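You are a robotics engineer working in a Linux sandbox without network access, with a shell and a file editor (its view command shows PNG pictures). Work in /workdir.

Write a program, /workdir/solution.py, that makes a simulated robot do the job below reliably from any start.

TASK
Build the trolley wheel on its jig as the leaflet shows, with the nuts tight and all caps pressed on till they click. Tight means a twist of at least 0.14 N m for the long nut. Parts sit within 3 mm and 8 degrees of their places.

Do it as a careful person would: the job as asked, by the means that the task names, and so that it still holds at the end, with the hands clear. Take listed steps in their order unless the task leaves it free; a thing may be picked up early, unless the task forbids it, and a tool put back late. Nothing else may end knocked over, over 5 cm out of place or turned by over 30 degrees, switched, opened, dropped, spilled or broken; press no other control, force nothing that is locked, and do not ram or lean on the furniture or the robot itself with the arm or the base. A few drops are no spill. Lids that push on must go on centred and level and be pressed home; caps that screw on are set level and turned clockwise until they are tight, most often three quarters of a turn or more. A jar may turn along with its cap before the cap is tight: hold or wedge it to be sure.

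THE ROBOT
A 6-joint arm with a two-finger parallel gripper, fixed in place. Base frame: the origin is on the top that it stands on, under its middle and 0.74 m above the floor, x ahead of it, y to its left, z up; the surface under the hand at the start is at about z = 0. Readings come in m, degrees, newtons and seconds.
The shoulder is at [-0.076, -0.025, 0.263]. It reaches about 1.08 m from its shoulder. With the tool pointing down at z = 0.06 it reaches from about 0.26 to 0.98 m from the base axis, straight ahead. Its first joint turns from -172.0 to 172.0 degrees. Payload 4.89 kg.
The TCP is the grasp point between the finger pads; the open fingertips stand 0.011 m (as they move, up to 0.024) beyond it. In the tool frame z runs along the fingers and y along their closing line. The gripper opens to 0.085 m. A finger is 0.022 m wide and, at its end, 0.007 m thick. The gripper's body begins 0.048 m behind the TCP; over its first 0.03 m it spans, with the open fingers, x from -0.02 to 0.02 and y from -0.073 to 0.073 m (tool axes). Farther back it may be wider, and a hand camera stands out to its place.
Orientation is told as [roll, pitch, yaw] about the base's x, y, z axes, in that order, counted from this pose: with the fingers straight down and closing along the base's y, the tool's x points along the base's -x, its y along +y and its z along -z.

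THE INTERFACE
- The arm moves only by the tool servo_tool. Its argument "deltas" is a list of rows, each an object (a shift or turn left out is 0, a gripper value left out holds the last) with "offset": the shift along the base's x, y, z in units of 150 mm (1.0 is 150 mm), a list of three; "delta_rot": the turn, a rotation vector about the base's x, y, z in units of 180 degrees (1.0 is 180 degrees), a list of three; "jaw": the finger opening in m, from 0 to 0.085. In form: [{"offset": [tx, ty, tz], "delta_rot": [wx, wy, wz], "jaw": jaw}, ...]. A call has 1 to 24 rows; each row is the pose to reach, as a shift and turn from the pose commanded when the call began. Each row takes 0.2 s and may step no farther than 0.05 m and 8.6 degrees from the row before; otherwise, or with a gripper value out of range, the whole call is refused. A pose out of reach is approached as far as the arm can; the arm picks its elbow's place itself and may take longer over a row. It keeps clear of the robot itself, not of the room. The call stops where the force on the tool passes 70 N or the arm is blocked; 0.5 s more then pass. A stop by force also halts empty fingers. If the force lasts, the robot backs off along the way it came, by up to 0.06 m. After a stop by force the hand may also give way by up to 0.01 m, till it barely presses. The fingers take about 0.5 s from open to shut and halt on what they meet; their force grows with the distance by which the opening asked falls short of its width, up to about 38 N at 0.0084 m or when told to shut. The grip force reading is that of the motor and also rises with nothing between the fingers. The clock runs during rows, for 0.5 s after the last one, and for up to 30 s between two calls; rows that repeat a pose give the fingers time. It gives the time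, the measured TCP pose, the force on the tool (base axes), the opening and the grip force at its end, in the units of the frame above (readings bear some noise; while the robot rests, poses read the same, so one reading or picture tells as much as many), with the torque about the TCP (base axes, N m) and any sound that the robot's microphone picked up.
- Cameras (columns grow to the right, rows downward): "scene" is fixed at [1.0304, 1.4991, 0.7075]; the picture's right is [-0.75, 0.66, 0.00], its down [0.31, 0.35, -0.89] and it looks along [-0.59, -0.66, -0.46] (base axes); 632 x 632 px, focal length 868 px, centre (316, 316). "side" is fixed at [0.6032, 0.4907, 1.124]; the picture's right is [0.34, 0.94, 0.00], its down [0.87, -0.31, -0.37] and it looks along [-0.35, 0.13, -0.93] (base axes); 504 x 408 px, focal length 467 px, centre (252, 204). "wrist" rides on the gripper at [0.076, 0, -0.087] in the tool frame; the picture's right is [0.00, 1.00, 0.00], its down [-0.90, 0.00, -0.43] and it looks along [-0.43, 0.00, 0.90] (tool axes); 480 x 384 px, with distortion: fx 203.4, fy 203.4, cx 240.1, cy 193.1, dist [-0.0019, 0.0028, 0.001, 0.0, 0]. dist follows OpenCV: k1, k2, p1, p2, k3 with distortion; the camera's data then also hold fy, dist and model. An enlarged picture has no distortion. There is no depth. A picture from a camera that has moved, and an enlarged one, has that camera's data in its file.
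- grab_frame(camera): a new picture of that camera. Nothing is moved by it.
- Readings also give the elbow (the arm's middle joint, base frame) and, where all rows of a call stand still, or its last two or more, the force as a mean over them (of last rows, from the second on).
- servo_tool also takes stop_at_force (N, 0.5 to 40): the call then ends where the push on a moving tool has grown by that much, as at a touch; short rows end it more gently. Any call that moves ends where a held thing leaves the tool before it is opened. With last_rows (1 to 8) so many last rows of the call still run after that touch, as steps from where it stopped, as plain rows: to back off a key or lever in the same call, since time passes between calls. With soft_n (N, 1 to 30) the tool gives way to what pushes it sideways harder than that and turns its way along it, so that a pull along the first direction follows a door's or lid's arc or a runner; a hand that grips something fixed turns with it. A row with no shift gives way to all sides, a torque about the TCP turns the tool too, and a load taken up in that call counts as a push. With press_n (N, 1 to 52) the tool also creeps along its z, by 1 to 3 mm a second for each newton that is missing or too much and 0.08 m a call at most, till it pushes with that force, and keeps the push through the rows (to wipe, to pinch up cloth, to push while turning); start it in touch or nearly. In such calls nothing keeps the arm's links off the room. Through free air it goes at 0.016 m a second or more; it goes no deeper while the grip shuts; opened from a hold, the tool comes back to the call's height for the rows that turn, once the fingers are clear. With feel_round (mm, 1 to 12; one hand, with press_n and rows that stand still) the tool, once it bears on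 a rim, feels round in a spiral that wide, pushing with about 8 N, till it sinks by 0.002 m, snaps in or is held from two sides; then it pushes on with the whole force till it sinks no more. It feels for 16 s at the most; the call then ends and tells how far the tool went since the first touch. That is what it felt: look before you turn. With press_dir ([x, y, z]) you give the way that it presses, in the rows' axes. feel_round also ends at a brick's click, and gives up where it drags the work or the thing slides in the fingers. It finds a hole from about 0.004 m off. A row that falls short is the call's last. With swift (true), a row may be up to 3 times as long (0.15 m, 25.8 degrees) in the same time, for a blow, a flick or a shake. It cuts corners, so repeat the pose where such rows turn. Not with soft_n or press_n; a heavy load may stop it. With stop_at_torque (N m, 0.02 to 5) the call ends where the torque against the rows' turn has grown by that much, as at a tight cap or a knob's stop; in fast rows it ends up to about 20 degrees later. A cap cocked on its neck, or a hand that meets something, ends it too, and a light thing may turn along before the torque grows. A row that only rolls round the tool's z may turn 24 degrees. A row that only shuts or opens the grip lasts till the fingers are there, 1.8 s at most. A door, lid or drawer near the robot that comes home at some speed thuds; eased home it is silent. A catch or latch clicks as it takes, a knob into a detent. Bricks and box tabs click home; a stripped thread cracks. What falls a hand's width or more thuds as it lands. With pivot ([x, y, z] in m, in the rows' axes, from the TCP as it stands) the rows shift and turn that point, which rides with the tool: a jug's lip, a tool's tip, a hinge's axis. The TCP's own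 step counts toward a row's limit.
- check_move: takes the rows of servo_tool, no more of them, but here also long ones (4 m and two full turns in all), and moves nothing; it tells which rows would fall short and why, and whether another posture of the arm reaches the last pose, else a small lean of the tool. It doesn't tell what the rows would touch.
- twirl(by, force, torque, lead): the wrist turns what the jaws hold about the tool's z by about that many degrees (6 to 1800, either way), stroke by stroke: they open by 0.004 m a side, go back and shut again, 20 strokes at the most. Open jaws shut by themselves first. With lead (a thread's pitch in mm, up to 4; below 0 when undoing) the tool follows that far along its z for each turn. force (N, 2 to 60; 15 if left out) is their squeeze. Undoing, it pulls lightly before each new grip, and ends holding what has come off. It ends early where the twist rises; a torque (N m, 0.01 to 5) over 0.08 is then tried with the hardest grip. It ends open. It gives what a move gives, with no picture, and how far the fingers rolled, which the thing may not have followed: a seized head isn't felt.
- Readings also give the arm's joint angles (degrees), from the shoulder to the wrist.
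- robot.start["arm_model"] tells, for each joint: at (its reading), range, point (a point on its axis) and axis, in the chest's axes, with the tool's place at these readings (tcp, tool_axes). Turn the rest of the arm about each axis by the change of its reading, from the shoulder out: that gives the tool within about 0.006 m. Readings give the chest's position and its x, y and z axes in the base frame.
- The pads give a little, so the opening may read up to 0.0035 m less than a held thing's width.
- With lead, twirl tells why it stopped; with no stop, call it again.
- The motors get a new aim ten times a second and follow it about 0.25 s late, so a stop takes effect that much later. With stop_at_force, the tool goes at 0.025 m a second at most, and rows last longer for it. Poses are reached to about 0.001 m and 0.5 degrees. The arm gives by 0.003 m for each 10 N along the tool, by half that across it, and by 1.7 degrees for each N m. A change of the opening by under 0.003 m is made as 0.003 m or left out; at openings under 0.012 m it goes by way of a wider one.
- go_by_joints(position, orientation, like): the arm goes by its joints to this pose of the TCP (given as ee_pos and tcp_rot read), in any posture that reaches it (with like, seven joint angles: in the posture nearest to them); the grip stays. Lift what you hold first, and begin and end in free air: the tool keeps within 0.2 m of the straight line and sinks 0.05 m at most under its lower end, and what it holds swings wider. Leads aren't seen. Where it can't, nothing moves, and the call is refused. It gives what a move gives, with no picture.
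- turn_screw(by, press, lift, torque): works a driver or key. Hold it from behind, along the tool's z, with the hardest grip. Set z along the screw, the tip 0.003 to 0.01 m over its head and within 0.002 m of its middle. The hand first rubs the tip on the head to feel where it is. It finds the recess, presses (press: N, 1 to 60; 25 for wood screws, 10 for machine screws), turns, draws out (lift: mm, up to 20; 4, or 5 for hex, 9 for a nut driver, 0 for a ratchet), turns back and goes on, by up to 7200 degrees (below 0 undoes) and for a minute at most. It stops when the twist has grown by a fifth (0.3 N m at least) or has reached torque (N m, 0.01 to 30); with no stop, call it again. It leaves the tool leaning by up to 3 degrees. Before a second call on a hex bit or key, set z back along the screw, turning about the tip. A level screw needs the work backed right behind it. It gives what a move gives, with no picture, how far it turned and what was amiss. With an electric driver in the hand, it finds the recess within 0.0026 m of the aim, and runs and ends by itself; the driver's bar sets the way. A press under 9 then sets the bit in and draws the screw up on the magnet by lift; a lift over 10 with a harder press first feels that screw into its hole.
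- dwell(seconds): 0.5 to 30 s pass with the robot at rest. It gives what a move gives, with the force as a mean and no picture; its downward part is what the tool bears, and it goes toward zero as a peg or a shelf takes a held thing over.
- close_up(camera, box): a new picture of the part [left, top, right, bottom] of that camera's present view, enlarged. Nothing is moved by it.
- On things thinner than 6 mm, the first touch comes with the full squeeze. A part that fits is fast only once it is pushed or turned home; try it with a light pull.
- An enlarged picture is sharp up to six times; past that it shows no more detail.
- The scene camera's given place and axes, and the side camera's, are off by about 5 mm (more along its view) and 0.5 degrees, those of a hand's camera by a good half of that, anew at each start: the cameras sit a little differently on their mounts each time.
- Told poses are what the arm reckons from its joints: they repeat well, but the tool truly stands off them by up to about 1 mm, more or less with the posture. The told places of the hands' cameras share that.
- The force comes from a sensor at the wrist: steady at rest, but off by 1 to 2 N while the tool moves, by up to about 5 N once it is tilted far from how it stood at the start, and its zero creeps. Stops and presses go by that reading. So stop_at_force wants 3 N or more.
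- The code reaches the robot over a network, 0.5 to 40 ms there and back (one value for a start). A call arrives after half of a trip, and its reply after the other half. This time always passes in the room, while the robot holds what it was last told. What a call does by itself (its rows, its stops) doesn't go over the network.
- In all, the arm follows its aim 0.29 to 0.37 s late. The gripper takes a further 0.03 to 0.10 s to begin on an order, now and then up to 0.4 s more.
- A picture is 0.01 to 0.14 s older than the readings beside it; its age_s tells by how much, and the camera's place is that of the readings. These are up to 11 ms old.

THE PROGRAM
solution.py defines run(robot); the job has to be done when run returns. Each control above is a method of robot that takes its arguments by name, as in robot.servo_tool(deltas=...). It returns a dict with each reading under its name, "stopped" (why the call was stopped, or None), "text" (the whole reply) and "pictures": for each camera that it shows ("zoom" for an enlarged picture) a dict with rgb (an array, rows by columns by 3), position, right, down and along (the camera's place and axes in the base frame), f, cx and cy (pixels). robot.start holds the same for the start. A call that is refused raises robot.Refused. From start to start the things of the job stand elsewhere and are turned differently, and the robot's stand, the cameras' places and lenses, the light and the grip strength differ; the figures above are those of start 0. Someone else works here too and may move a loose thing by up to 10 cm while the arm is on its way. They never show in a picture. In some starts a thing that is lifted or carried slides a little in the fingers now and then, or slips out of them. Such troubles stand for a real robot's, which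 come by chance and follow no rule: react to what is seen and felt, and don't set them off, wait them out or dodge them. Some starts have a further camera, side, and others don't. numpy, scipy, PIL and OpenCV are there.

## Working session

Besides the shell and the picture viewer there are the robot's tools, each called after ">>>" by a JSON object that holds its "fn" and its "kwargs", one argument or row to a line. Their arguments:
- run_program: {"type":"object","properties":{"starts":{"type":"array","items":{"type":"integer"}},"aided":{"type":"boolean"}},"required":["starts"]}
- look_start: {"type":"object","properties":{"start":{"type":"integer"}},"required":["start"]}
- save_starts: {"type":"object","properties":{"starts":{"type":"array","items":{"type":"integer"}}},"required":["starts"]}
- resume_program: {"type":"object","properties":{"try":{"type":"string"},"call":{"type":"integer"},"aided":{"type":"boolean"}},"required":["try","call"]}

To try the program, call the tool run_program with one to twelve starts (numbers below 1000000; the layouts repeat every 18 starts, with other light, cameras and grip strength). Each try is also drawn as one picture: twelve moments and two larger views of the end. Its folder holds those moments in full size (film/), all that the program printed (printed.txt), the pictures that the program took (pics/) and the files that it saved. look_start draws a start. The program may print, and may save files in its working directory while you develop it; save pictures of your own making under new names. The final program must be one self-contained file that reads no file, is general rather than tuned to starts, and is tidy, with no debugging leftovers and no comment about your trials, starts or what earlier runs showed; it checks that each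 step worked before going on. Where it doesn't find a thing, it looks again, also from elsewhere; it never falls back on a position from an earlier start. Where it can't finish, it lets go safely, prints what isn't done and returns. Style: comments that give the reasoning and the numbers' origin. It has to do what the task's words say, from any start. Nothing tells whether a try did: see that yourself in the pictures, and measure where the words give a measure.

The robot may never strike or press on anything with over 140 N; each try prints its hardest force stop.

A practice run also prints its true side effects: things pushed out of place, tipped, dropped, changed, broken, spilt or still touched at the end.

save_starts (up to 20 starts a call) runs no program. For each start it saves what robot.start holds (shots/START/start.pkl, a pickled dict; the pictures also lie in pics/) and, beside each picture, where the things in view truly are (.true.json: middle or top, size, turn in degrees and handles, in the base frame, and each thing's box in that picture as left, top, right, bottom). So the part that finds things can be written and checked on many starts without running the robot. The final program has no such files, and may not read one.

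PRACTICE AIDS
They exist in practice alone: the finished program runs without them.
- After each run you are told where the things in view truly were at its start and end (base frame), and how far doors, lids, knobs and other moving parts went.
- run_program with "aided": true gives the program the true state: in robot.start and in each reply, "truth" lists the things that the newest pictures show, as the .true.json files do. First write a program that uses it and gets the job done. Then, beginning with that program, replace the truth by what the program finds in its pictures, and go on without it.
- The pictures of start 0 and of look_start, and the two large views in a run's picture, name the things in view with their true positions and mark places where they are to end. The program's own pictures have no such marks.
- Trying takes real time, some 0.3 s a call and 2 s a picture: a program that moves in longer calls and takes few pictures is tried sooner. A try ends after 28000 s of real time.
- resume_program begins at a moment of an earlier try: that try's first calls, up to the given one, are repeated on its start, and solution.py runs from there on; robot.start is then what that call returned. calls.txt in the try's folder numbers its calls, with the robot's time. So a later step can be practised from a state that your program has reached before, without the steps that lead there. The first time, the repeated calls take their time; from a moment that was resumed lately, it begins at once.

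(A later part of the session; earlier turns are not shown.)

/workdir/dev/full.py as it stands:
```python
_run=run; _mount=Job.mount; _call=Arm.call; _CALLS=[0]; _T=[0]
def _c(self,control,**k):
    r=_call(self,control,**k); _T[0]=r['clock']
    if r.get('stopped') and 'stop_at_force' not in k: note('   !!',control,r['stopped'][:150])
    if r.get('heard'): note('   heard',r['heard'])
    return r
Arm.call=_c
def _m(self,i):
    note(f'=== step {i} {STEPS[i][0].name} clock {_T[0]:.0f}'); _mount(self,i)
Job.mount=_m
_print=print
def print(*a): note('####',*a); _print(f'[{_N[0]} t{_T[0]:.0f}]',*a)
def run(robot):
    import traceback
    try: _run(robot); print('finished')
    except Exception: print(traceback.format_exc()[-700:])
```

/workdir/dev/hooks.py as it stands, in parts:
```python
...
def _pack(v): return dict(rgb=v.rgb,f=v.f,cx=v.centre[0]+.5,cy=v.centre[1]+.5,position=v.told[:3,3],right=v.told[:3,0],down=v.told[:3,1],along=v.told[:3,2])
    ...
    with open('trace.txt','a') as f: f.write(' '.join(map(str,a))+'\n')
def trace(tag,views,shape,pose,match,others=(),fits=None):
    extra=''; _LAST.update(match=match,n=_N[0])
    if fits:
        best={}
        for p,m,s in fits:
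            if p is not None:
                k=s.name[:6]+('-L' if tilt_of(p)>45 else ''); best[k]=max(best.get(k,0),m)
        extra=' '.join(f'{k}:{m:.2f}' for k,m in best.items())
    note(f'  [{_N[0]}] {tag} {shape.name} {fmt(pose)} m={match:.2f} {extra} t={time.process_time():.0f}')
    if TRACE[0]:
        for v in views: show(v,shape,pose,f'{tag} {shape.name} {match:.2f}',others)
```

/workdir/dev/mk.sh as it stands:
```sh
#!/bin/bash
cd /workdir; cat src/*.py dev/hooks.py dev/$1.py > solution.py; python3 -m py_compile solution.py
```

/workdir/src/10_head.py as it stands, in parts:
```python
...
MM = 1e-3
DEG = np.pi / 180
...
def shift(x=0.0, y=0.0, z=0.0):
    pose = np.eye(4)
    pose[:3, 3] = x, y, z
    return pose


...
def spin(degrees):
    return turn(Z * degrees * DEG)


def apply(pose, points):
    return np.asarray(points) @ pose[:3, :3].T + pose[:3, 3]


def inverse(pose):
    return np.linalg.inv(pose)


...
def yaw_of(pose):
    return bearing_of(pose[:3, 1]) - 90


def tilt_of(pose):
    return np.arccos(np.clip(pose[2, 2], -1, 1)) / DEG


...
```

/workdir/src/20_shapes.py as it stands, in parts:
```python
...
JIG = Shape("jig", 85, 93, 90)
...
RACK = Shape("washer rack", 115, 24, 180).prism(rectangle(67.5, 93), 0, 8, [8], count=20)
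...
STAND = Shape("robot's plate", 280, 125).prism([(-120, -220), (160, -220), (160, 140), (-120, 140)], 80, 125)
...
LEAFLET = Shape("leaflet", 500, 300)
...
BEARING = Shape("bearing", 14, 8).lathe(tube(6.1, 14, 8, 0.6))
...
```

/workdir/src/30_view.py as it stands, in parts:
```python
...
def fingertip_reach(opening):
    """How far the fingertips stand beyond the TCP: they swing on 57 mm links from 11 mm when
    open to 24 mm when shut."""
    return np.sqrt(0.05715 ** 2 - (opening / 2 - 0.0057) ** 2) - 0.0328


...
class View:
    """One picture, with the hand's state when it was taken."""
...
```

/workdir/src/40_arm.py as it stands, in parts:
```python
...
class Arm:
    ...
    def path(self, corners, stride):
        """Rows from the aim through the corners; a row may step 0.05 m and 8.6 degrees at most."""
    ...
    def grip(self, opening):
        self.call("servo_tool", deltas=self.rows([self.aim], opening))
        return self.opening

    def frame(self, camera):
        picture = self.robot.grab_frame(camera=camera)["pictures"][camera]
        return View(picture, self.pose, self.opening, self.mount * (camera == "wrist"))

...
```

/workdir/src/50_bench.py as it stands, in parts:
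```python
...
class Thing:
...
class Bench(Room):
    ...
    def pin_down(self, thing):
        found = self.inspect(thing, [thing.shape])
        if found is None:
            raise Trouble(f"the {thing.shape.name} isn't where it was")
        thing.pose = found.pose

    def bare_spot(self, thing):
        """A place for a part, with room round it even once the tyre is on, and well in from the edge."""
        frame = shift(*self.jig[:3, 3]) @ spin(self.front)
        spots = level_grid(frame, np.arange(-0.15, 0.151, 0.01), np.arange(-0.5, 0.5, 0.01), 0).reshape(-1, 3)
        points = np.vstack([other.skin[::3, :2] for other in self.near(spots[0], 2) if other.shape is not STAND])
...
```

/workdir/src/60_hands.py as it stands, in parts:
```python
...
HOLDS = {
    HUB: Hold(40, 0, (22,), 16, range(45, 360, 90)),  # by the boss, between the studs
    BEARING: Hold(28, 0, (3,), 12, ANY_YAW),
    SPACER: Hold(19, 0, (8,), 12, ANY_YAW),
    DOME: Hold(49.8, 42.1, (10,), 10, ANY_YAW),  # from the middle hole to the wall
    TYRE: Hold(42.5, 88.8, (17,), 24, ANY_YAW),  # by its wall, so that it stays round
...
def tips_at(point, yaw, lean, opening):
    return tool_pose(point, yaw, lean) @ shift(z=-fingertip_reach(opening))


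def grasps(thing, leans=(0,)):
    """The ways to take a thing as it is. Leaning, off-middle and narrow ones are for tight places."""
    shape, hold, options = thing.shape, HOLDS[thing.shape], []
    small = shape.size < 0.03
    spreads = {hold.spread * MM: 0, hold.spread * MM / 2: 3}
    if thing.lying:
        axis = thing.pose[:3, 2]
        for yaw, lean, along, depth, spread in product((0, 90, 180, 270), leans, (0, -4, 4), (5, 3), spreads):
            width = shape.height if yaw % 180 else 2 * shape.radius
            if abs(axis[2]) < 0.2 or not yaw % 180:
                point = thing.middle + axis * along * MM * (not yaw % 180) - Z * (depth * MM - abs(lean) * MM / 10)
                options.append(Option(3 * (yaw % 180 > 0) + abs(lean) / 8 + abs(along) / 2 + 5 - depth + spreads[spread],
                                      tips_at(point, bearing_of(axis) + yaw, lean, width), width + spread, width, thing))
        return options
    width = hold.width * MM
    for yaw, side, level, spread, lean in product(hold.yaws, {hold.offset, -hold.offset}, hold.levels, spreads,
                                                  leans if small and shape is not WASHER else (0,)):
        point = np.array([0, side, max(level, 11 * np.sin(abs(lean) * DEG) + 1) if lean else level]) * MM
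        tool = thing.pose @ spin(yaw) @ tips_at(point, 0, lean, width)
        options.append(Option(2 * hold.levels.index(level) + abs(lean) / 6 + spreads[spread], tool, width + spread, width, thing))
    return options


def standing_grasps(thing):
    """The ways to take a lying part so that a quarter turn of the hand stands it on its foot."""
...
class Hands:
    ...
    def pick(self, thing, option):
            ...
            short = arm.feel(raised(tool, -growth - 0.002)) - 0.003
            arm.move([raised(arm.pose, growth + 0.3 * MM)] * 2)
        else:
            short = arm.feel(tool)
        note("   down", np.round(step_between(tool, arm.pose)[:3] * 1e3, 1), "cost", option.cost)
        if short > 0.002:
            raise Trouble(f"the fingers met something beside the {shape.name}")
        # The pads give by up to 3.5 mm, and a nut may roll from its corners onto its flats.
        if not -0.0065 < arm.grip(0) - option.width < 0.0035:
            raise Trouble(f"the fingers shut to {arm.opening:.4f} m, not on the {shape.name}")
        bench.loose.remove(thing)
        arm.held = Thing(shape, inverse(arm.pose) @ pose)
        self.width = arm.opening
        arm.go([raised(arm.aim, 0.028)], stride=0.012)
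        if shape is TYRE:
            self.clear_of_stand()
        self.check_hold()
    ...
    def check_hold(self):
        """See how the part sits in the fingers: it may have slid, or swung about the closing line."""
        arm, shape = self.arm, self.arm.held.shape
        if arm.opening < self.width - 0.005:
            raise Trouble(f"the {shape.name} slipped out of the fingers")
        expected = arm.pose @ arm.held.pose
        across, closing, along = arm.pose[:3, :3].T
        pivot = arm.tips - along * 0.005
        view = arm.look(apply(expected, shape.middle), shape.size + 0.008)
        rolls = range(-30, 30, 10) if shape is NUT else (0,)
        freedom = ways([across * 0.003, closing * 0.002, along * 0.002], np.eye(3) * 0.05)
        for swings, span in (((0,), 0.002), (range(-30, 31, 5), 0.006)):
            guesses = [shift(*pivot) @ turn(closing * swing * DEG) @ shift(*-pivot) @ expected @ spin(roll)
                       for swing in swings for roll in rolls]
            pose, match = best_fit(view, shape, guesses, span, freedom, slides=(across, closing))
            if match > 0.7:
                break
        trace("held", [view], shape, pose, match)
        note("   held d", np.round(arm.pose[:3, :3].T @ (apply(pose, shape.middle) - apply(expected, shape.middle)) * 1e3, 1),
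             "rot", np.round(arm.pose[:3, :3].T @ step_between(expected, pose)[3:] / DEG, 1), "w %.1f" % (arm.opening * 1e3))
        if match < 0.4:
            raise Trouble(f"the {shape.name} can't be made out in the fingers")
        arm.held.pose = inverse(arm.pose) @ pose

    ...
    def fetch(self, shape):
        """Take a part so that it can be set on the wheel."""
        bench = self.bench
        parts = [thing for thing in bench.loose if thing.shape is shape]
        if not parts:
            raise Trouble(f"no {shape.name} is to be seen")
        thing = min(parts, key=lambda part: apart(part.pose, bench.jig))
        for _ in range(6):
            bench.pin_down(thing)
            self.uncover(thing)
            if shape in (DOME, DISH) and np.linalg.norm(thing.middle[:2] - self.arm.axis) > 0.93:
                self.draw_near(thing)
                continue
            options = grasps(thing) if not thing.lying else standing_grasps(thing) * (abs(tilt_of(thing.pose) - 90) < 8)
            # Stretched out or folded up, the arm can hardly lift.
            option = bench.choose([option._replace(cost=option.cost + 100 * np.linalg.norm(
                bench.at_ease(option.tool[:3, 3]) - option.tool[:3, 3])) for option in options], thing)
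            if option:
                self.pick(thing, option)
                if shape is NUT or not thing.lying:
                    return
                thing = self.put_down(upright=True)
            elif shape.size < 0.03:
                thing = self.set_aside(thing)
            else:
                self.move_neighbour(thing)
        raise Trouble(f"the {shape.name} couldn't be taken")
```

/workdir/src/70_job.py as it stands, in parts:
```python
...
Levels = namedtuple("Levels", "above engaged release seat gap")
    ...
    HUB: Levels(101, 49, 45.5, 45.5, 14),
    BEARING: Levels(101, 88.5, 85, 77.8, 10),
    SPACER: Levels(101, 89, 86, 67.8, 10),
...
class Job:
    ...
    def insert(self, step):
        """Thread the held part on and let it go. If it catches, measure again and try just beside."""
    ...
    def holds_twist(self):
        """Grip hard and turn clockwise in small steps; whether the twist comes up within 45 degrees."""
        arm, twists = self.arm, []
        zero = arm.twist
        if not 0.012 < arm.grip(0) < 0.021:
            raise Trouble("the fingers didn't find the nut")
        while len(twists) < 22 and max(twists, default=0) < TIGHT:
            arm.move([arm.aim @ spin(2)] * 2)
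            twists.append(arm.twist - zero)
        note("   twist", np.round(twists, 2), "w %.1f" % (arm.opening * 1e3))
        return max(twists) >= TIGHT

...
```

```bash
cd /workdir && python3 - <<'E'
import re
def sub(f,a,b,n=1):
    s=open(f).read(); assert a in s,(f,a); open(f,'w').write(s.replace(a,b,n))
H='src/60_hands.py'; J='src/70_job.py'; A='src/40_arm.py'; B='src/50_bench.py'
sub(J,'BEARING: Levels(101, 88.5, 85, 77.8, 10),','BEARING: Levels(101, 90.2, 88, 77.8, 10),  # a push fit from 89 down')
sub(H,"standing_grasps(thing) * (abs(tilt_of(thing.pose) - 90) < 8)","standing_grasps(thing) if abs(tilt_of(thing.pose) - 90) < 8 else []")
sub(H,'''        point = np.array([0, side, max(level, 11 * np.sin(abs(lean) * DEG) + 1) if lean else level]) * MM
        tool = thing.pose @ spin(yaw) @ tips_at(point, 0, lean, width)
''','''        # A leaning pad's lower corner has to keep off the ground, so that corner takes the part.
        slide = np.sign(lean) * max(11 - (level - 1) / np.sin(abs(lean) * DEG), 0) if lean else 0
        tool = thing.pose @ spin(yaw) @ tips_at(np.array([0, side, level]) * MM, 0, lean, width) @ shift(x=-slide * MM)
''')
sub(H,"arm.grip(0) - option.width","arm.squeeze(option.width) - option.width")
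sub(J,"arm.grip(0) < 0.021","arm.squeeze(0.017) < 0.021")
sub(A,'''    def frame(self, camera):''','''    def squeeze(self, width):
        """The full force comes 8.4 mm under a thing's width. Asking for no less keeps the fingers
        from snapping shut, and shoving the work aside, if they slip."""
        return self.grip(width - 0.0095)

    def frame(self, camera):''')
sub(B,'''        thing.pose = found.pose
''','''        thing.pose = found.pose
        # Where a small part lies, the leaflet doesn't stand.
        for leaflet in self.fixed[3:] if thing.shape.size < 0.03 else ():
            overlap = apply(inverse(leaflet.pose), thing.skin)[:, 1].max() + 0.006
            leaflet.pose = leaflet.pose @ shift(y=max(overlap, 0))
''')
sub(H,'trace("held", [view], shape, pose, match)','trace("held", [view], shape, pose, match, guess=expected)')
D='dev/hooks.py'
sub(D,"def trace(tag,views,shape,pose,match,others=(),fits=None):","def trace(tag,views,shape,pose,match,others=(),fits=None,guess=None):\n    if tag!='scan':\n        with open('log.pkl','ab') as f: pickle.dump(dict(n=_N[0],tag=tag,shape=shape.name,pose=pose,match=match,guess=guess,others=[(s.name,p) for s,p in others],views=[dict(_pack(v),rgb=cv2.imencode('.png',v.rgb)[1],tool=v.tool,w=v.opening,pose=v.pose) for v in views]),f)")
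sub('dev/full.py',"    r=_call(self,control,**k); _T[0]=r['clock']\n","""    r=_call(self,control,**k); _T[0]=r['clock']
    with open('moves.txt','a') as f: f.write(f"[{_N[0]}] {r['clock']:.1f} {control} n={len(k.get('deltas',()))} {[x for x in k if x!='deltas']} jaw={k.get('deltas',[{}])[0].get('jaw')} p={np.round(np.array(r['ee_pos'])*1e3,1).tolist()} r={r['tcp_rot']} F={r['wrist_force']} M={r['moment']} w={r['grip_width']} {(r.get('stopped') or '')[:60]}\\n")
""")
E
cat >> dev/lib.py <<'E'
SH={s.name:s for s in (JIG,RACK,STAND,LEAFLET,*HOLDS)}
def load(run):
    out={}
    with open(f'/workdir/runs/{run}/log.pkl','rb') as f:
        while True:
            try: e=pickle.load(f)
            except EOFError: break
            vs=[]
            for d in e['views']:
                v=View(dict(d,rgb=cv2.imdecode(d['rgb'],1)),d['tool'],d['w'],np.zeros(6)); v.pose=d['pose']; v.eye=v.pose[:3,3]; vs.append(v)
            e['views']=vs; e['shape']=SH[e['shape']]; e['others']=[(SH[n],p) for n,p in e['others']]; out[e['n']]=e
    return out
def fmt(p): return f'{np.round(p[:3,3]*1e3,1).tolist()} yaw {yaw_of(p):.1f} tilt {tilt_of(p):.1f}'
def trace(*a,**k): pass
def note(*a,**k): pass
E
python3 - <<'E'
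import sys; sys.path.insert(0,'/workdir/dev')
from lib import *
t=Thing(BEARING,shift(0.2,0.5,0))
for o in grasps(t,(30,-30,-50))[:3]:
    print(o.cost, apply(o.tool,[[x,0,fingertip_reach(o.width)] for x in (-0.011,0,0.011)])*1e3-[200,500,0])
E
dev/mk.sh full
```

```text
5.0 [[15.588  0.    12.   ]
 [ 6.062  0.     6.5  ]
 [-3.464  0.     1.   ]]
5.0 [[  3.464   0.      1.   ]
 [ -6.062   0.      6.5  ]
 [-15.588   0.     12.   ]]
8.333333333333334 [[  1.678   0.      1.   ]
 [ -5.392   0.      9.426]
 [-12.463   0.     17.853]]
```

>>> {"fn": "run_program", "kwargs": {
  "starts": [1,4,6,11]
}}

```text
start 1: the program ran to its end; ended at 1458 s after 1350 calls; force stops 0; side effects: sw bearing1 is still touched; picture: runs/029_start1/film.png
truly, at the start (base frame, m): 
truly, at the end (base frame, m): 
[89 t396] Trying again: the bearing wouldn't go on.
[141 t553] Trying again: the bearing wouldn't go on.
[169 t637] Trying again: the bearing slipped out of the fingers.
[220 t798] Trying again: the bearing wouldn't go on.
[272 t974] Trying again: the bearing wouldn't go on.
[324 t1132] Trying again: the bearing wouldn't go on.
[376 t1292] Trying again: the bearing wouldn't go on.
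[428 t1458] Trying again: the bearing wouldn't go on.
[428 t1458] Traceback (most recent call last):
  File "solution.py", line 1682, in run
    try: _run(robot); print('finished')
         ~~~~^^^^^^^
  File "solution.py", line 1624, in run
    job.mount(index)
    ~~~~~~~~~^^^^^^^
  File "solution.py", line 1676, in _m
    note(f'=== step {i} {STEPS[i][0].name} clock {_T[0]:.0f}'); _mount(self,i)
                                                                ~~~~~~^^^^^^^^
  File "solution.py", line 1604, in mount
    raise Trouble(f"the {shape.name} couldn't be mounted")
<run_path>.Trouble: the bearing couldn't be mounted

start 4: the program ran to its end; ended at 1301 s after 953 calls; force stops 0; side effects: sw washer0 is still touched; picture: runs/029_start4/film.png
truly, at the start (base frame, m): 
truly, at the end (base frame, m): studded hub middle [0.2, 0.5, 0.077], turned 91.0 degrees; sealed bearing middle [0.2, 0.5, 0.082], turned -1.0 degrees; sealed bearing middle [0.2, 0.5, 0.056], turned 10.0 degrees; spacer tube middle [0.2, 0.5, 0.069], turned -40.0 degrees; rim half middle [0.2, 0.501, 0.058], turned 90.0 degrees; rim half middle [0.2, 0.501, 0.076], turned -89.0 degrees; solid tyre middle [0.199, 0.501, 0.067], turned 120.0 degrees; flat washer middle [0.252, 0.83, 0.002], turned 82.0 degrees; flat washer middle [0.168, 0.531, 0.072], turned 49.0 degrees; flat washer middle [0.169, 0.469, 0.072], turned -140.0 degrees; flat washer middle [0.231, 0.532, 0.072], turned 90.0 degrees; long nut middle [0.361, 0.569, 0.009], turned 155.0 degrees; stud cap middle [0.291, 0.352, 0.009], turned -47.0 degrees; long nut middle [0.181, 0.822, 0.009], turned -3.0 degrees; stud cap middle [0.048, 0.573, 0.009], turned 99.0 degrees; long nut middle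 [0.149, 0.307, 0.009], turned 19.0 degrees
[57 t250] Trying again: the spacer didn't go all the way in.
[59 t276] Trying again: the spacer didn't go all the way in.
[92 t495] Trying again: the long nut has moved.
[129 t674] Trying again: the upper rim half slipped out of the fingers.
[163 t836] Trying again: there is no way to set the washer on.
[179 t907] Trying again: the fingers shut to 0.0120 m, not on the washer.
[194 t975] Trying again: the fingers shut to 0.0124 m, not on the washer.
[209 t1044] Trying again: the fingers shut to 0.0128 m, not on the washer.
[224 t1112] Trying again: the fingers shut to 0.0124 m, not on the washer.
[239 t1179] Trying again: the fingers shut to 0.0120 m, not on the washer.
[254 t1233] Trying again: the fingers shut to 0.0124 m, not on the washer.
[269 t1301] Trying again: the fingers shut to 0.0124 m, not on the washer.
[269 t1301] Traceback (most recent call last):
  File "solution.py", line 1682, in run
    try: _run(robot); print('finished')
         ~~~~^^^^^^^
  File "solution.py", line 1624, in run
    job.mount(index)
    ~~~~~~~~~^^^^^^^
  File "solution.py", line 1676, in _m
    note(f'=== step {i} {STEPS[i][0].name} clock {_T[0]:.0f}'); _mount(self,i)
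                                                                ~~~~~~^^^^^^^^
  File "solution.py", line 1604, in mount
    raise Trouble(f"the {shape.name} couldn't be mounted")
<run_path>.Trouble: the washer couldn't be mounted

start 6: the program ran to its end; ended at 1530 s after 1446 calls; force stops 1, the hardest at 102 N; side effects: sw bearing1 is still touched; picture: runs/029_start6/film.png
truly, at the start (base frame, m): 
truly, at the end (base frame, m): 
[94 t394] Trying again: the bearing wouldn't go on.
[147 t544] Trying again: the bearing wouldn't go on.
[205 t696] Trying again: the bearing wouldn't go on.
[263 t859] Trying again: the bearing wouldn't go on.
[321 t1030] Trying again: the bearing wouldn't go on.
[378 t1197] Trying again: the bearing wouldn't go on.
[436 t1362] Trying again: the bearing wouldn't go on.
[494 t1530] Trying again: the bearing wouldn't go on.
[494 t1530] Traceback (most recent call last):
  File "solution.py", line 1682, in run
    try: _run(robot); print('finished')
         ~~~~^^^^^^^
  File "solution.py", line 1624, in run
    job.mount(index)
    ~~~~~~~~~^^^^^^^
  File "solution.py", line 1676, in _m
    note(f'=== step {i} {STEPS[i][0].name} clock {_T[0]:.0f}'); _mount(self,i)
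                                                                ~~~~~~^^^^^^^^
  File "solution.py", line 1604, in mount
    raise Trouble(f"the {shape.name} couldn't be mounted")
<run_path>.Trouble: the bearing couldn't be mounted

start 11: the program ran to its end; ended at 1704 s after 1257 calls; force stops 0; side effects: sw washer2 is still touched; picture: runs/029_start11/film.png
truly, at the start (base frame, m): 
truly, at the end (base frame, m): studded hub middle [0.2, 0.5, 0.077], turned 90.0 degrees; sealed bearing middle [0.2, 0.5, 0.082], turned -60.0 degrees; sealed bearing middle [0.2, 0.5, 0.056], turned -4.0 degrees; spacer tube middle [0.2, 0.5, 0.069], turned -19.0 degrees; rim half middle [0.2, 0.5, 0.058], turned 90.0 degrees; rim half middle [0.2, 0.501, 0.076], turned 0.0 degrees; solid tyre middle [0.201, 0.501, 0.067], turned 73.0 degrees; flat washer middle [0.169, 0.532, 0.072], turned 50.0 degrees; flat washer middle [0.169, 0.469, 0.072], turned 129.0 degrees; flat washer middle [0.245, 0.832, 0.002], turned 82.0 degrees; flat washer middle [0.231, 0.532, 0.072], turned 90.0 degrees; long nut middle [0.179, 0.712, 0.009], turned 160.0 degrees; stud cap middle [0.08, 0.771, 0.009], turned -40.0 degrees; long nut middle [0.07, 0.85, 0.009], turned -6.0 degrees; stud cap middle [0.062, 0.473, 0.009], turned 91.0 degrees; long nut middle [0.328, 0.705, 0.017], turned -121.0 degrees
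[98 t497] Trying again: the long nut slipped out of the fingers.
[129 t600] Trying again: the tyre slipped out of the fingers.
[165 t735] Trying again: the upper rim half slipped out of the fingers.
[188 t819] Trying again: the upper rim half slipped out of the fingers.
[239 t1013] Trying again: there is no way to set the washer on.
[281 t1194] Trying again: the fingers shut to 0.0124 m, not on the washer.
[303 t1273] Trying again: the fingers shut to 0.0124 m, not on the washer.
[326 t1349] Trying again: the fingers shut to 0.0124 m, not on the washer.
[348 t1422] Trying again: the fingers shut to 0.0124 m, not on the washer.
[369 t1489] Trying again: the fingers shut to 0.0124 m, not on the washer.
[389 t1558] Trying again: the fingers shut to 0.0124 m, not on the washer.
[410 t1630] Trying again: the fingers shut to 0.0120 m, not on the washer.
[430 t1704] Trying again: the fingers shut to 0.0108 m, not on the washer.
[430 t1704] Traceback (most recent call last):
  File "solution.py", line 1682, in run
    try: _run(robot); print('finished')
         ~~~~^^^^^^^
  File "solution.py", line 1624, in run
    job.mount(index)
    ~~~~~~~~~^^^^^^^
  File "solution.py", line 1676, in _m
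    note(f'=== step {i} {STEPS[i][0].name} clock {_T[0]:.0f}'); _mount(self,i)
                                                                ~~~~~~^^^^^^^^
  File "solution.py", line 1604, in mount
    raise Trouble(f"the {shape.name} couldn't be mounted")
<run_path>.Trouble: the washer couldn't be mounted
```

```bash
cd /workdir && for s in 1 6; do grep "===\|insert\|press\| on " runs/029_start$s/trace.txt | cut -c1-130 | head -24; done; grep -n "passed its" -B4 -A2 runs/029_start6/moves.txt | cut -c1-220; grep "===\|insert\|press\| on \|####" runs/029_start4/trace.txt | cut -c1-130 | head -24
```

```text
=== step 0 hub clock 31
   insert hub short 0.6 err [0. 0. 0.] [-0.4 -0.1  0.4] [-0.3 -0.3 -2.7]
  [40] on hub [199.3, 499.7, 45.3] yaw 45.1 tilt 0.0 m=0.96  t=26
=== step 1 bearing clock 171
   insert bearing short 1.0 err [-0.3 -0.2  0. ] [-0.3  0.1  0.9] [-0.5  0.1  0.6]
  [49] on bearing [199.9, 499.8, 88.4] yaw 45.1 tilt 0.5 m=0.72  t=27
   press touch 97.1 level 85.8 
=== step 2 spacer clock 228
   insert spacer short 0.1 err [-0.1  0.3  0. ] [-0.   0.1 -0. ] [-0.4 -0.4  0.5]
  [58] on spacer [199.3, 500.2, 85.1] yaw 45.0 tilt 0.7 m=0.91  t=29
   press touch 103.4 level 86.5 
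=== step 3 bearing clock 286
   insert bearing short 3.9 err [ 0.1  0.1 -0. ] [ 0.2 -0.5  3.8] [-0.2 -0.1  0.2]
   insert bearing short 3.8 err [-0.2 -0.3  0. ] [ 0.5 -0.1  3.7] [-0.2  0.3  0.5]
   insert bearing short 3.7 err [-0.1  0.2  0. ] [0.4 0.4 3.7] [-0.1  0.7  1.3]
   insert bearing short 3.8 err [-0.  0.  0.] [0.4 0.3 3.8] [-0.6  0.2  0.9]
   insert bearing short 4.3 err [-0.1  0.2  0. ] [ 0.3 -0.5  4.3] [-0.4  0.   0.2]
   insert bearing short 4.2 err [-0.2  0.1 -0. ] [0.2 0.1 4.2] [-0.3  0.1  1. ]
   insert bearing short 3.6 err [-0.1  0.1  0. ] [-0.2  0.4  3.5] [-0.2  0.1  0.3]
   insert bearing short 3.9 err [0.1 0.1 0. ] [0.2 0.1 3.9] [-0.5 -0.1  0.4]
   insert bearing short 4.2 err [-0.1  0.   0. ] [0.3 0.3 4.2] [-0.3  0.4  0.4]
   insert bearing short 4.1 err [0.1 0.4 0. ] [ 0.1 -0.1  4.1] [-0.3  0.2  0. ]
   insert bearing short 4.1 err [-0.   0.2  0. ] [0.1 0.3 4.1] [-0.4  0.4  0.5]
   insert bearing short 4.4 err [-0.1  0.4  0. ] [-0.4 -0.1  4.4] [-0.3  0.7  0.6]
=== step 0 hub clock 32
   insert hub short 0.5 err [0. 0. 0.] [0.4 0.4 0. ] [ 0.4  1.  -2. ]
  [45] on hub [200.5, 499.9, 44.9] yaw 45.0 tilt 0.1 m=0.96  t=25
=== step 1 bearing clock 171
   insert bearing short 1.2 err [ 0.2 -0.3  0. ] [-0.  -0.   1.2] [0.9 0.  1.2]
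  [54] on bearing [200.4, 500.1, 88.6] yaw 45.1 tilt 0.4 m=0.92  t=26
   press touch 97.8 level 86.2 
=== step 2 spacer clock 226
   insert spacer short 0.4 err [-0.  -0.4  0. ] [0.2 0.  0.4] [0.3 1.  0.9]
  [63] on spacer [200.1, 500.3, 84.8] yaw 45.0 tilt 0.3 m=0.93  t=28
   !! servo_tool stopped in row 3: the force on the tool passed its limit at 102 N (the readings are from after the stop); the com
   press touch 104.0 level 86.1 
=== step 3 bearing clock 283
   insert bearing short 5.7 err [-0.2 -0.2  0. ] [ 0.  -0.3  5.7] [0.8 0.6 1.4]
   insert bearing short 5.9 err [-0.1 -0.1  0. ] [-0.1 -0.   5.9] [1.2 0.3 0.8]
   insert bearing short 6.1 err [-0.  -0.2  0. ] [0.5 0.4 6.1] [0.9 1.  0.7]
   insert bearing short 6.2 err [ 0.1 -0.3 -0. ] [ 0.5 -0.2  6.2] [1.  0.4 1.3]
   insert bearing short 5.7 err [ 0.3 -0.   0. ] [-0.1  0.8  5.7] [0.6 0.4 0.7]
   insert bearing short 5.8 err [ 0.  -0.2  0. ] [ 0.3 -0.1  5.8] [1.1 0.4 0.7]
   insert bearing short 5.7 err [-0.2 -0.3  0. ] [-0.1  0.1  5.7] [0.6 0.9 0.2]
   insert bearing short 6.2 err [ 0.2 -0.2  0. ] [-0.1  0.1  6.2] [ 1.1 -0.3  0.5]
   insert bearing short 5.6 err [-0. -0.  0.] [0.1 0.1 5.6] [1.2 0.1 0.8]
   insert bearing short 5.9 err [0.  0.1 0. ] [ 0.5 -0.1  5.9] [0.9 0.5 0.7]
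   insert bearing short 6.2 err [0.1 0.  0. ] [-0.2  0.6  6.2] [0.6 0.1 1.4]
109-[65] 274.2 servo_tool n=3 [] jaw=None p=[200.8, 499.5, 126.2] r=[-0.2, 0.2, -179.7] F=[-1.8, -9.0, 27.3] M=[-0.17, 0.13, 0.01] w=0.0109 
110-[65] 276.1 servo_tool n=3 [] jaw=None p=[200.9, 502.3, 123.0] r=[-0.8, 0.0, -179.6] F=[-2.0, -2.2, 31.3] M=[0.07, 0.19, 0.01] w=0.0207 
111-[65] 277.4 servo_tool n=3 [] jaw=None p=[201.0, 502.7, 122.0] r=[-0.6, 0.0, -179.6] F=[-3.6, -5.0, 42.6] M=[-0.03, 0.23, 0.02] w=0.0219 
112-[65] 278.7 servo_tool n=3 [] jaw=None p=[201.3, 503.3, 120.2] r=[-0.8, 0.0, -179.6] F=[-4.9, -3.5, 52.4] M=[-0.05, 0.28, 0.02] w=0.0248 
113:[65] 280.3 servo_tool n=3 [] jaw=None p=[200.6, 498.6, 110.3] r=[0.6, 0.0, -179.6] F=[0.1, -14.2, 6.7] M=[-0.38, 0.1, 0.03] w=0.0207 stopped in row 3: the force on the tool passed its limit at 
114-[65] 281.2 servo_tool n=2 [] jaw=None p=[200.8, 504.1, 132.7] r=[-0.6, 0.1, -179.6] F=[1.0, 0.3, 0.2] M=[-0.05, 0.13, -0.01] w=0.0151 stopped in row 2: the held thing left the tool; the commande
115-[65] 282.1 servo_tool n=1 [] jaw=None p=[201.3, 500.4, 133.1] r=[0.0, 0.0, -179.6] F=[0.4, 0.9, 0.9] M=[-0.14, 0.07, 0.01] w=0.0148 
=== step 0 hub clock 31
   insert hub short 0.5 err [0. 0. 0.] [-0.3 -0.2  0.4] [-0.2 -1.1 -3. ]
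  [37] on hub [200.5, 500.9, 44.7] yaw 44.8 tilt 0.1 m=0.97  t=22
=== step 1 bearing clock 144
   insert bearing short 1.2 err [-0.4  0.2  0. ] [0.3 0.  1.1] [ 0.3 -0.9  0.1]
  [46] on bearing [199.7, 501.0, 87.3] yaw 44.9 tilt 0.6 m=0.72  t=24
   press touch 97.9 level 86.5 
=== step 2 spacer clock 196
   insert spacer short 0.3 err [-0.1  0.2  0. ] [-0.2  0.3  0.1] [ 0.4 -1.   0.1]
  [55] on spacer [200.3, 501.0, 85.3] yaw 44.8 tilt 0.3 m=0.95  t=26
   press touch 104.5 level 98.0 
#### Trying again: the spacer didn't go all the way in.
  [57] on spacer [199.5, 500.4, 83.0] yaw 44.8 tilt 3.2 m=0.90  t=26
   press touch 100.0 level 94.9 
#### Trying again: the spacer didn't go all the way in.
  [59] on spacer [200.7, 500.6, 76.1] yaw 44.8 tilt 2.3 m=0.77  t=26
   press touch 94.7 level 86.5 
=== step 3 bearing clock 302
   insert bearing short 1.1 err [-0.4  0.   0. ] [0.3 0.3 1. ] [ 0.4 -0.8  0.3]
  [68] on bearing [200.6, 501.2, 88.4] yaw 44.9 tilt 0.3 m=0.96  t=28
   press touch 97.5 level 86.1 
=== step 4 lower rim half clock 360
   insert lower rim half short 0.5 err [0. 0. 0.] [-0.4 -0.3  0.1] [ 0.  -0.7 -2.5]
  [76] on lower rim half [201.4, 500.5, 49.6] yaw 44.6 tilt 0.5 m=0.79  t=30
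```

```bash
cd /workdir && for s in 1 4 6 11; do echo start $s; awk '/stop_at_force/{c=8} c-->0' runs/029_start$s/moves.txt | grep "n=3 \[\] jaw=None" | awk '{ if ($2<340) print }' | grep -v "F=\[[^]]*, -\?[0-3]\.[0-9]\]" | cut -d' ' -f1,2,7-9,13-15,19 | head -26; done
```

```text
start 1
[51] 221.0 p=[199.4, 500.2, 119.3] F=[-0.5, -1.5, 11.2] w=0.0196
[51] 222.8 p=[199.8, 500.4, 117.4] F=[-0.4, -2.8, 18.8] w=0.018
[51] 224.0 p=[199.6, 500.6, 113.4] F=[-1.4, -4.4, 25.8] w=0.018
[51] 225.2 p=[199.8, 500.5, 110.0] F=[-2.1, -5.6, 32.6] w=0.0184
[60] 277.0 p=[200.2, 499.6, 126.7] F=[1.8, -3.0, 12.3] w=0.0128
[60] 278.2 p=[200.2, 500.1, 126.0] F=[-1.7, -4.9, 25.6] w=0.0133
[60] 279.4 p=[200.1, 500.6, 124.9] F=[-4.1, -7.4, 38.9] w=0.0145
[60] 281.2 p=[198.8, 502.9, 121.5] F=[-8.7, -0.5, 43.7] w=0.024
[60] 282.4 p=[198.4, 503.3, 120.4] F=[-10.1, -2.2, 54.8] w=0.026
[60] 283.6 p=[198.8, 502.5, 110.2] F=[-7.2, 1.0, 33.9] w=0.0281
start 4
[35] 119.3 p=[96.0, 705.5, 72.0] F=[0.5, 0.5, -4.8] w=0.0399
[48] 191.7 p=[200.6, 501.2, 119.5] F=[-0.7, -2.9, 9.5] w=0.0195
[48] 192.9 p=[201.0, 501.5, 116.9] F=[-2.0, -3.7, 17.8] w=0.0204
[48] 194.2 p=[201.0, 501.5, 110.7] F=[-2.4, -4.8, 17.7] w=0.0204
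[57] 242.9 p=[200.4, 501.6, 128.0] F=[-1.9, -3.1, 13.8] w=0.0155
[57] 244.2 p=[200.1, 501.1, 124.7] F=[-4.7, -4.8, 20.6] w=0.016
[57] 245.4 p=[199.8, 501.0, 124.0] F=[-3.6, -8.5, 32.8] w=0.0164
[57] 246.7 p=[200.1, 501.1, 123.2] F=[-4.5, -10.8, 46.8] w=0.0168
[57] 247.9 p=[200.4, 501.4, 122.3] F=[-5.2, -12.7, 57.1] w=0.0172
[59] 271.8 p=[200.9, 500.7, 122.8] F=[-1.1, -3.9, 12.0] w=0.0172
[61] 297.6 p=[200.8, 501.3, 118.7] F=[-0.6, -3.6, 14.7] w=0.016
[61] 298.8 p=[200.4, 501.2, 115.7] F=[-2.3, -2.5, 23.4] w=0.0164
[61] 300.1 p=[201.0, 501.6, 110.8] F=[-1.1, -5.3, 26.6] w=0.016
start 6
[56] 220.3 p=[200.0, 500.7, 120.1] F=[-0.7, -2.5, 11.0] w=0.0196
[56] 221.6 p=[200.3, 500.5, 117.5] F=[0.0, -2.2, 19.6] w=0.0196
[56] 222.9 p=[200.1, 500.6, 112.3] F=[0.0, -2.7, 21.3] w=0.0201
[56] 224.1 p=[200.5, 500.7, 110.4] F=[-1.0, -6.0, 32.7] w=0.0204
[65] 272.2 p=[200.6, 500.7, 127.6] F=[-0.5, -2.1, 14.6] w=0.0156
[65] 274.2 p=[200.8, 499.5, 126.2] F=[-1.8, -9.0, 27.3] w=0.0109
[65] 276.1 p=[200.9, 502.3, 123.0] F=[-2.0, -2.2, 31.3] w=0.0207
[65] 277.4 p=[201.0, 502.7, 122.0] F=[-3.6, -5.0, 42.6] w=0.0219
[65] 278.7 p=[201.3, 503.3, 120.2] F=[-4.9, -3.5, 52.4] w=0.0248
[65] 280.3 p=[200.6, 498.6, 110.3] F=[0.1, -14.2, 6.7] w=0.0207
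start 11
[39] 124.3 p=[96.6, 695.2, 72.8] F=[0.0, -0.5, -4.2] w=0.04
[52] 201.7 p=[200.3, 500.4, 119.8] F=[-0.4, -1.7, 10.3] w=0.0196
[52] 203.6 p=[200.5, 501.5, 117.4] F=[-2.2, -0.4, 19.5] w=0.0176
[52] 204.9 p=[200.5, 501.4, 113.5] F=[-2.0, -1.6, 23.2] w=0.018
[52] 206.2 p=[200.7, 501.8, 110.1] F=[-3.8, -2.4, 30.5] w=0.0184
[61] 254.1 p=[201.0, 500.9, 127.7] F=[-0.7, -3.7, 15.7] w=0.0156
[61] 255.4 p=[199.6, 500.7, 125.4] F=[-6.0, -6.7, 24.4] w=0.0164
[61] 256.6 p=[200.1, 500.8, 122.1] F=[-6.3, -7.7, 30.3] w=0.0168
[61] 257.9 p=[200.5, 501.0, 115.0] F=[-4.3, -4.3, 29.5] w=0.0164
[61] 259.2 p=[200.4, 501.0, 110.2] F=[-5.5, -5.7, 33.0] w=0.0164
[70] 311.6 p=[200.6, 500.5, 119.9] F=[-1.3, -3.0, 11.8] w=0.0196
[70] 313.6 p=[200.2, 501.1, 119.4] F=[-1.8, -2.6, 23.3] w=0.0168
[70] 314.8 p=[200.3, 501.4, 119.1] F=[-3.6, -5.2, 36.8] w=0.0176
[70] 316.1 p=[200.5, 501.3, 114.1] F=[-4.9, -5.5, 42.1] w=0.018
[70] 317.4 p=[200.6, 501.7, 110.2] F=[-6.1, -6.8, 46.2] w=0.0184
[70] 318.7 p=[200.6, 502.0, 110.1] F=[-7.8, -8.9, 57.8] w=0.0188
```

```bash
cd /workdir && sed -n '/=== step 5/,$p' runs/029_start4/trace.txt | grep -v " scan \|wheel" | cut -c1-150 | head -110
```

```text
=== step 5 tyre clock 406
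  [79] inspect hub cap [189.4, 595.7, 0.0] yaw -0.3 tilt 0.0 m=0.82  t=31
  [81] glance hub cap [189.3, 594.9, 0.0] yaw -0.6 tilt 0.0 m=0.89  t=31
   down [ 0.4 -0.5 -0.6] cost 5.0
  [82] held hub cap [189.4, 594.7, 28.9] yaw -0.6 tilt 0.2 m=0.73  t=31
   held d [ 0.4 -0.2 -0.3] rot [-0.1  0.2 -0. ] w 47.7
  [83] held hub cap [118.8, 727.9, 28.1] yaw 13.5 tilt 20.3 m=0.42  t=32
   held d [-3.7 -2.1  0.5] rot [ -0.1 -20.3  -0.1] w 47.7
  [84] inspect stud cap [323.6, 478.3, 0.0] yaw 0.0 tilt 0.0 m=0.95  t=32
  [86] glance stud cap [323.4, 478.5, 0.0] yaw 0.0 tilt 0.0 m=0.99  t=33
   down [0.4 0.2 0.1] cost 0.0
  [87] held stud cap [323.1, 478.4, 28.0] yaw 0.0 tilt 0.6 m=0.77  t=33
   held d [-0.1 -0.2  0.1] rot [-0.4 -0.6  0. ] w 16.8
  [88] held stud cap [90.8, 801.0, 30.0] yaw 30.0 tilt 0.3 m=0.87  t=33
   held d [ 0.2 -0.  -0.2] rot [ 0.2 -0.2  0. ] w 16.8
  [89] inspect long nut [86.2, 378.4, 8.5] yaw 24.4 tilt 90.0 m=0.93  t=33
  [91] glance long nut [90.1, 374.2, 8.5] yaw 25.4 tilt 90.0 m=0.01  t=34
#### Trying again: the long nut has moved.
  [92] on tyre [200.6, 503.7, 57.5] yaw 44.8 tilt 3.2 m=0.30  t=34
   on: colour 0.04 depth -3.9 off 2.9
  [109] inspect long nut [321.5, 409.9, 8.5] yaw -4.5 tilt 90.0 m=0.99  t=47
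  [111] glance long nut [321.4, 409.4, 8.5] yaw -4.5 tilt 90.0 m=0.96  t=47
   down [ 0.1 -0.3 -0.3] cost 0.0
  [112] held long nut [320.9, 409.0, 36.3] yaw -194.2 tilt 90.3 m=1.00  t=47
   held d [ 0.3  0.4 -0.2] rot [ 0.1 -0.3  0.2] w 19.5
  [113] held long nut [350.7, 322.8, 38.4] yaw -255.1 tilt 90.1 m=1.00  t=47
   held d [-0.1 -0.1  0.1] rot [ 0.  -0.1  0. ] w 19.5
  [114] inspect tyre [242.2, 173.5, 0.0] yaw 0.3 tilt 0.0 m=0.88  t=47
  [116] glance tyre [242.2, 173.9, 0.0] yaw 0.2 tilt 0.0 m=0.73  t=48
   down [ 0.6 -0.2  0.4] cost 3.951123155437547
  [117] held tyre [285.5, 194.7, 28.3] yaw 0.1 tilt 0.6 m=0.69  t=48
   held d [-0.1  0.3  0.1] rot [-0.5  0.1 -0. ] w 43.3
  [118] held tyre [200.6, 500.4, 115.8] yaw 40.2 tilt 0.5 m=0.64  t=48
   held d [ 0.2 -0.1  0.1] rot [ 0.   0.2 -0. ] w 43.3
   insert tyre short 1.1 err [0. 0. 0.] [-0.2  0.3  1.1] [ 0.6 -0.8 -5.2]
  [119] on tyre [200.0, 501.9, 42.0] yaw 44.9 tilt 0.1 m=0.91  t=48
   on: colour 0.87 depth -0.1 off 1.2
=== step 6 upper rim half clock 616
  [122] inspect upper rim half [276.6, 912.7, 0.0] yaw 39.9 tilt 0.0 m=0.96  t=49
  [124] inspect upper rim half [277.8, 878.7, 0.0] yaw 39.6 tilt 0.0 m=0.95  t=50
  [126] glance upper rim half [277.6, 878.6, 0.0] yaw 39.9 tilt 0.0 m=0.90  t=50
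   down [-0.2 -0.2  0.4] cost 0.9691687653704857
  [127] held upper rim half [278.2, 878.1, 27.5] yaw 39.2 tilt 0.9 m=0.96  t=50
   held d [-0.2 -0.2 -0. ] rot [ 0.4 -0.7  0.7] w 57.1
  [128] held upper rim half [199.8, 501.0, 113.8] yaw 44.7 tilt 0.2 m=0.93  t=50
   held d [ 0.5  0.2 -0. ] rot [ 0.  -0.   0.2] w 57.1
   insert upper rim half short 11.0 err [0. 0. 0.] [ 0.7 -0.3 11. ] [ 0.8 -1.  -1.2]
#### Trying again: the upper rim half slipped out of the fingers.
  [129] on upper rim half [200.8, 501.5, 65.6] yaw 44.7 tilt 0.7 m=0.87  t=51
   on: colour 1.00 depth 0.9 off 0.7
=== step 7 washer clock 684
  [132] inspect washer [223.6, 653.7, 16.0] yaw -0.0 tilt 0.0 m=1.00  t=52
  [134] glance washer [223.8, 653.7, 16.0] yaw -0.1 tilt 0.0 m=1.00  t=52
   down [0.  0.6 0.6] cost 0.0
  [135] held washer [223.0, 653.4, 44.6] yaw -0.1 tilt 0.1 m=1.00  t=52
   held d [ 0.4  0.4 -1. ] rot [-0.  0.  0.] w 22.1
  [136] held washer [231.5, 532.3, 115.1] yaw -0.1 tilt 0.4 m=0.98  t=52
   held d [ 0.2 -0.1  0. ] rot [ 0.2 -0.1 -0. ] w 22.1
   insert washer short 0.1 err [-0. -0.  0.] [ 0.1  0.  -0. ] [ 0.7 -0.7 -0.5]
  [138] on washer [231.4, 533.0, 68.0] yaw 45.5 tilt 0.2 m=0.95  t=53
   on: colour 0.83 depth 1.8 off 0.9
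=== step 8 washer clock 726
  [141] inspect washer [271.7, 653.7, 17.0] yaw 0.1 tilt 0.0 m=0.98  t=53
  [143] glance washer [271.5, 653.1, 17.0] yaw 0.1 tilt 0.0 m=0.97  t=54
   down [ 0.2 -0.2 -0.3] cost 0.0
  [144] held washer [271.5, 653.4, 44.6] yaw 0.1 tilt 0.2 m=0.98  t=54
   held d [-0.3 -0.2  0.4] rot [ 0.1 -0.2 -0. ] w 22.1
  [145] held washer [170.3, 469.4, 114.8] yaw -230.3 tilt 0.6 m=0.97  t=54
   held d [0.1 0.2 0.2] rot [-0.1  0.5  0. ] w 22.1
   insert washer short 0.2 err [0.3 0.  0. ] [ 0.1 -0.  -0.2] [ 0.8 -0.8 -0.4]
  [147] on washer [169.9, 469.4, 69.3] yaw 45.6 tilt 0.2 m=0.97  t=55
   on: colour 0.75 depth 0.2 off 0.2
=== step 9 washer clock 769
  [150] inspect washer [319.7, 653.5, 17.0] yaw 0.1 tilt 0.0 m=0.98  t=55
  [152] glance washer [320.0, 653.5, 17.0] yaw 0.1 tilt 0.0 m=1.00  t=55
   down [ 0.4  0.2 -1.2] cost 2.0
  [153] held washer [319.7, 653.6, 44.8] yaw 0.2 tilt 0.2 m=0.96  t=55
   held d [-0.  -0.4  0.4] rot [ 0.2  0.  -0. ] w 22.1
  [154] held washer [169.6, 531.3, 115.3] yaw -39.9 tilt 0.1 m=0.93  t=56
   held d [ 0.1  0.3 -0.5] rot [0.  0.4 0. ] w 22.1
   insert washer short 0.4 err [ 0.1 -0.1  0. ] [-0.   0.3  0.2] [ 0.5 -1.4 -0.5]
  [156] on washer [168.7, 531.6, 69.4] yaw 45.6 tilt 0.3 m=0.93  t=56
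   on: colour 0.72 depth 0.4 off 0.3
=== step 10 washer clock 814
  [159] inspect washer [367.7, 653.6, 17.0] yaw 0.0 tilt 0.0 m=0.97  t=57
  [161] glance washer [368.1, 653.5, 17.0] yaw 0.1 tilt 0.0 m=1.00  t=57
   down [-0.5  0.1 -0.2] cost 0.0
  [162] held washer [368.5, 653.5, 45.1] yaw 0.1 tilt 0.2 m=0.96  t=57
   held d [ 0.3 -0.   0.4] rot [-0.1  0.2 -0. ] w 22.1
#### Trying again: there is no way to set the washer on.
  [163] held washer [251.2, 831.0, 31.6] yaw 15.1 tilt 0.4 m=0.97  t=57
   held d [0.5 0.1 0.1] rot [-0.1 -0.1  0. ] w 22.1
  [164] on washer [231.9, 470.5, 66.3] yaw 45.5 tilt 0.5 m=0.17  t=58
   on: colour 0.13 depth 1.3 off 0.5
  [176] inspect washer [251.4, 830.8, -0.0] yaw 0.1 tilt 0.0 m=0.92  t=69
  [178] glance washer [251.7, 830.6, -0.0] yaw 0.1 tilt 0.0 m=0.90  t=69
   down [-0.2  0.1  0.8] cost 2.2549355064575534
#### Trying again: the fingers shut to 0.0120 m, not on the washer.
  [179] on washer [231.8, 469.9, 68.9] yaw 45.6 tilt 0.7 m=0.26  t=69
   on: colour 0.14 depth -0.9 off 0.2
  [191] inspect washer [248.3, 826.0, 0.0] yaw 0.0 tilt 0.0 m=0.98  t=80
  [193] glance washer [248.2, 825.4, 0.0] yaw 0.1 tilt 0.0 m=0.95  t=80
   down [ 0.2 -0.5  0.5] cost 2.0
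   !! servo_tool stopped in row 1: the held thing left the tool; the commanded pose is now the measured one
#### Trying again: the fingers shut to 0.0124 m, not on the washer.
  [194] on washer [231.9, 470.6, 66.7] yaw 45.6 tilt 0.7 m=0.16  t=80
   on: colour 0.14 depth 1.3 off 0.6
  [206] inspect washer [252.6, 829.4, -0.0] yaw 0.1 tilt 0.0 m=0.96  t=91
  [208] glance washer [252.7, 828.9, -0.0] yaw 0.1 tilt 0.0 m=0.91  t=92
   down [0.  0.2 0.6] cost 2.1395409129652676
```

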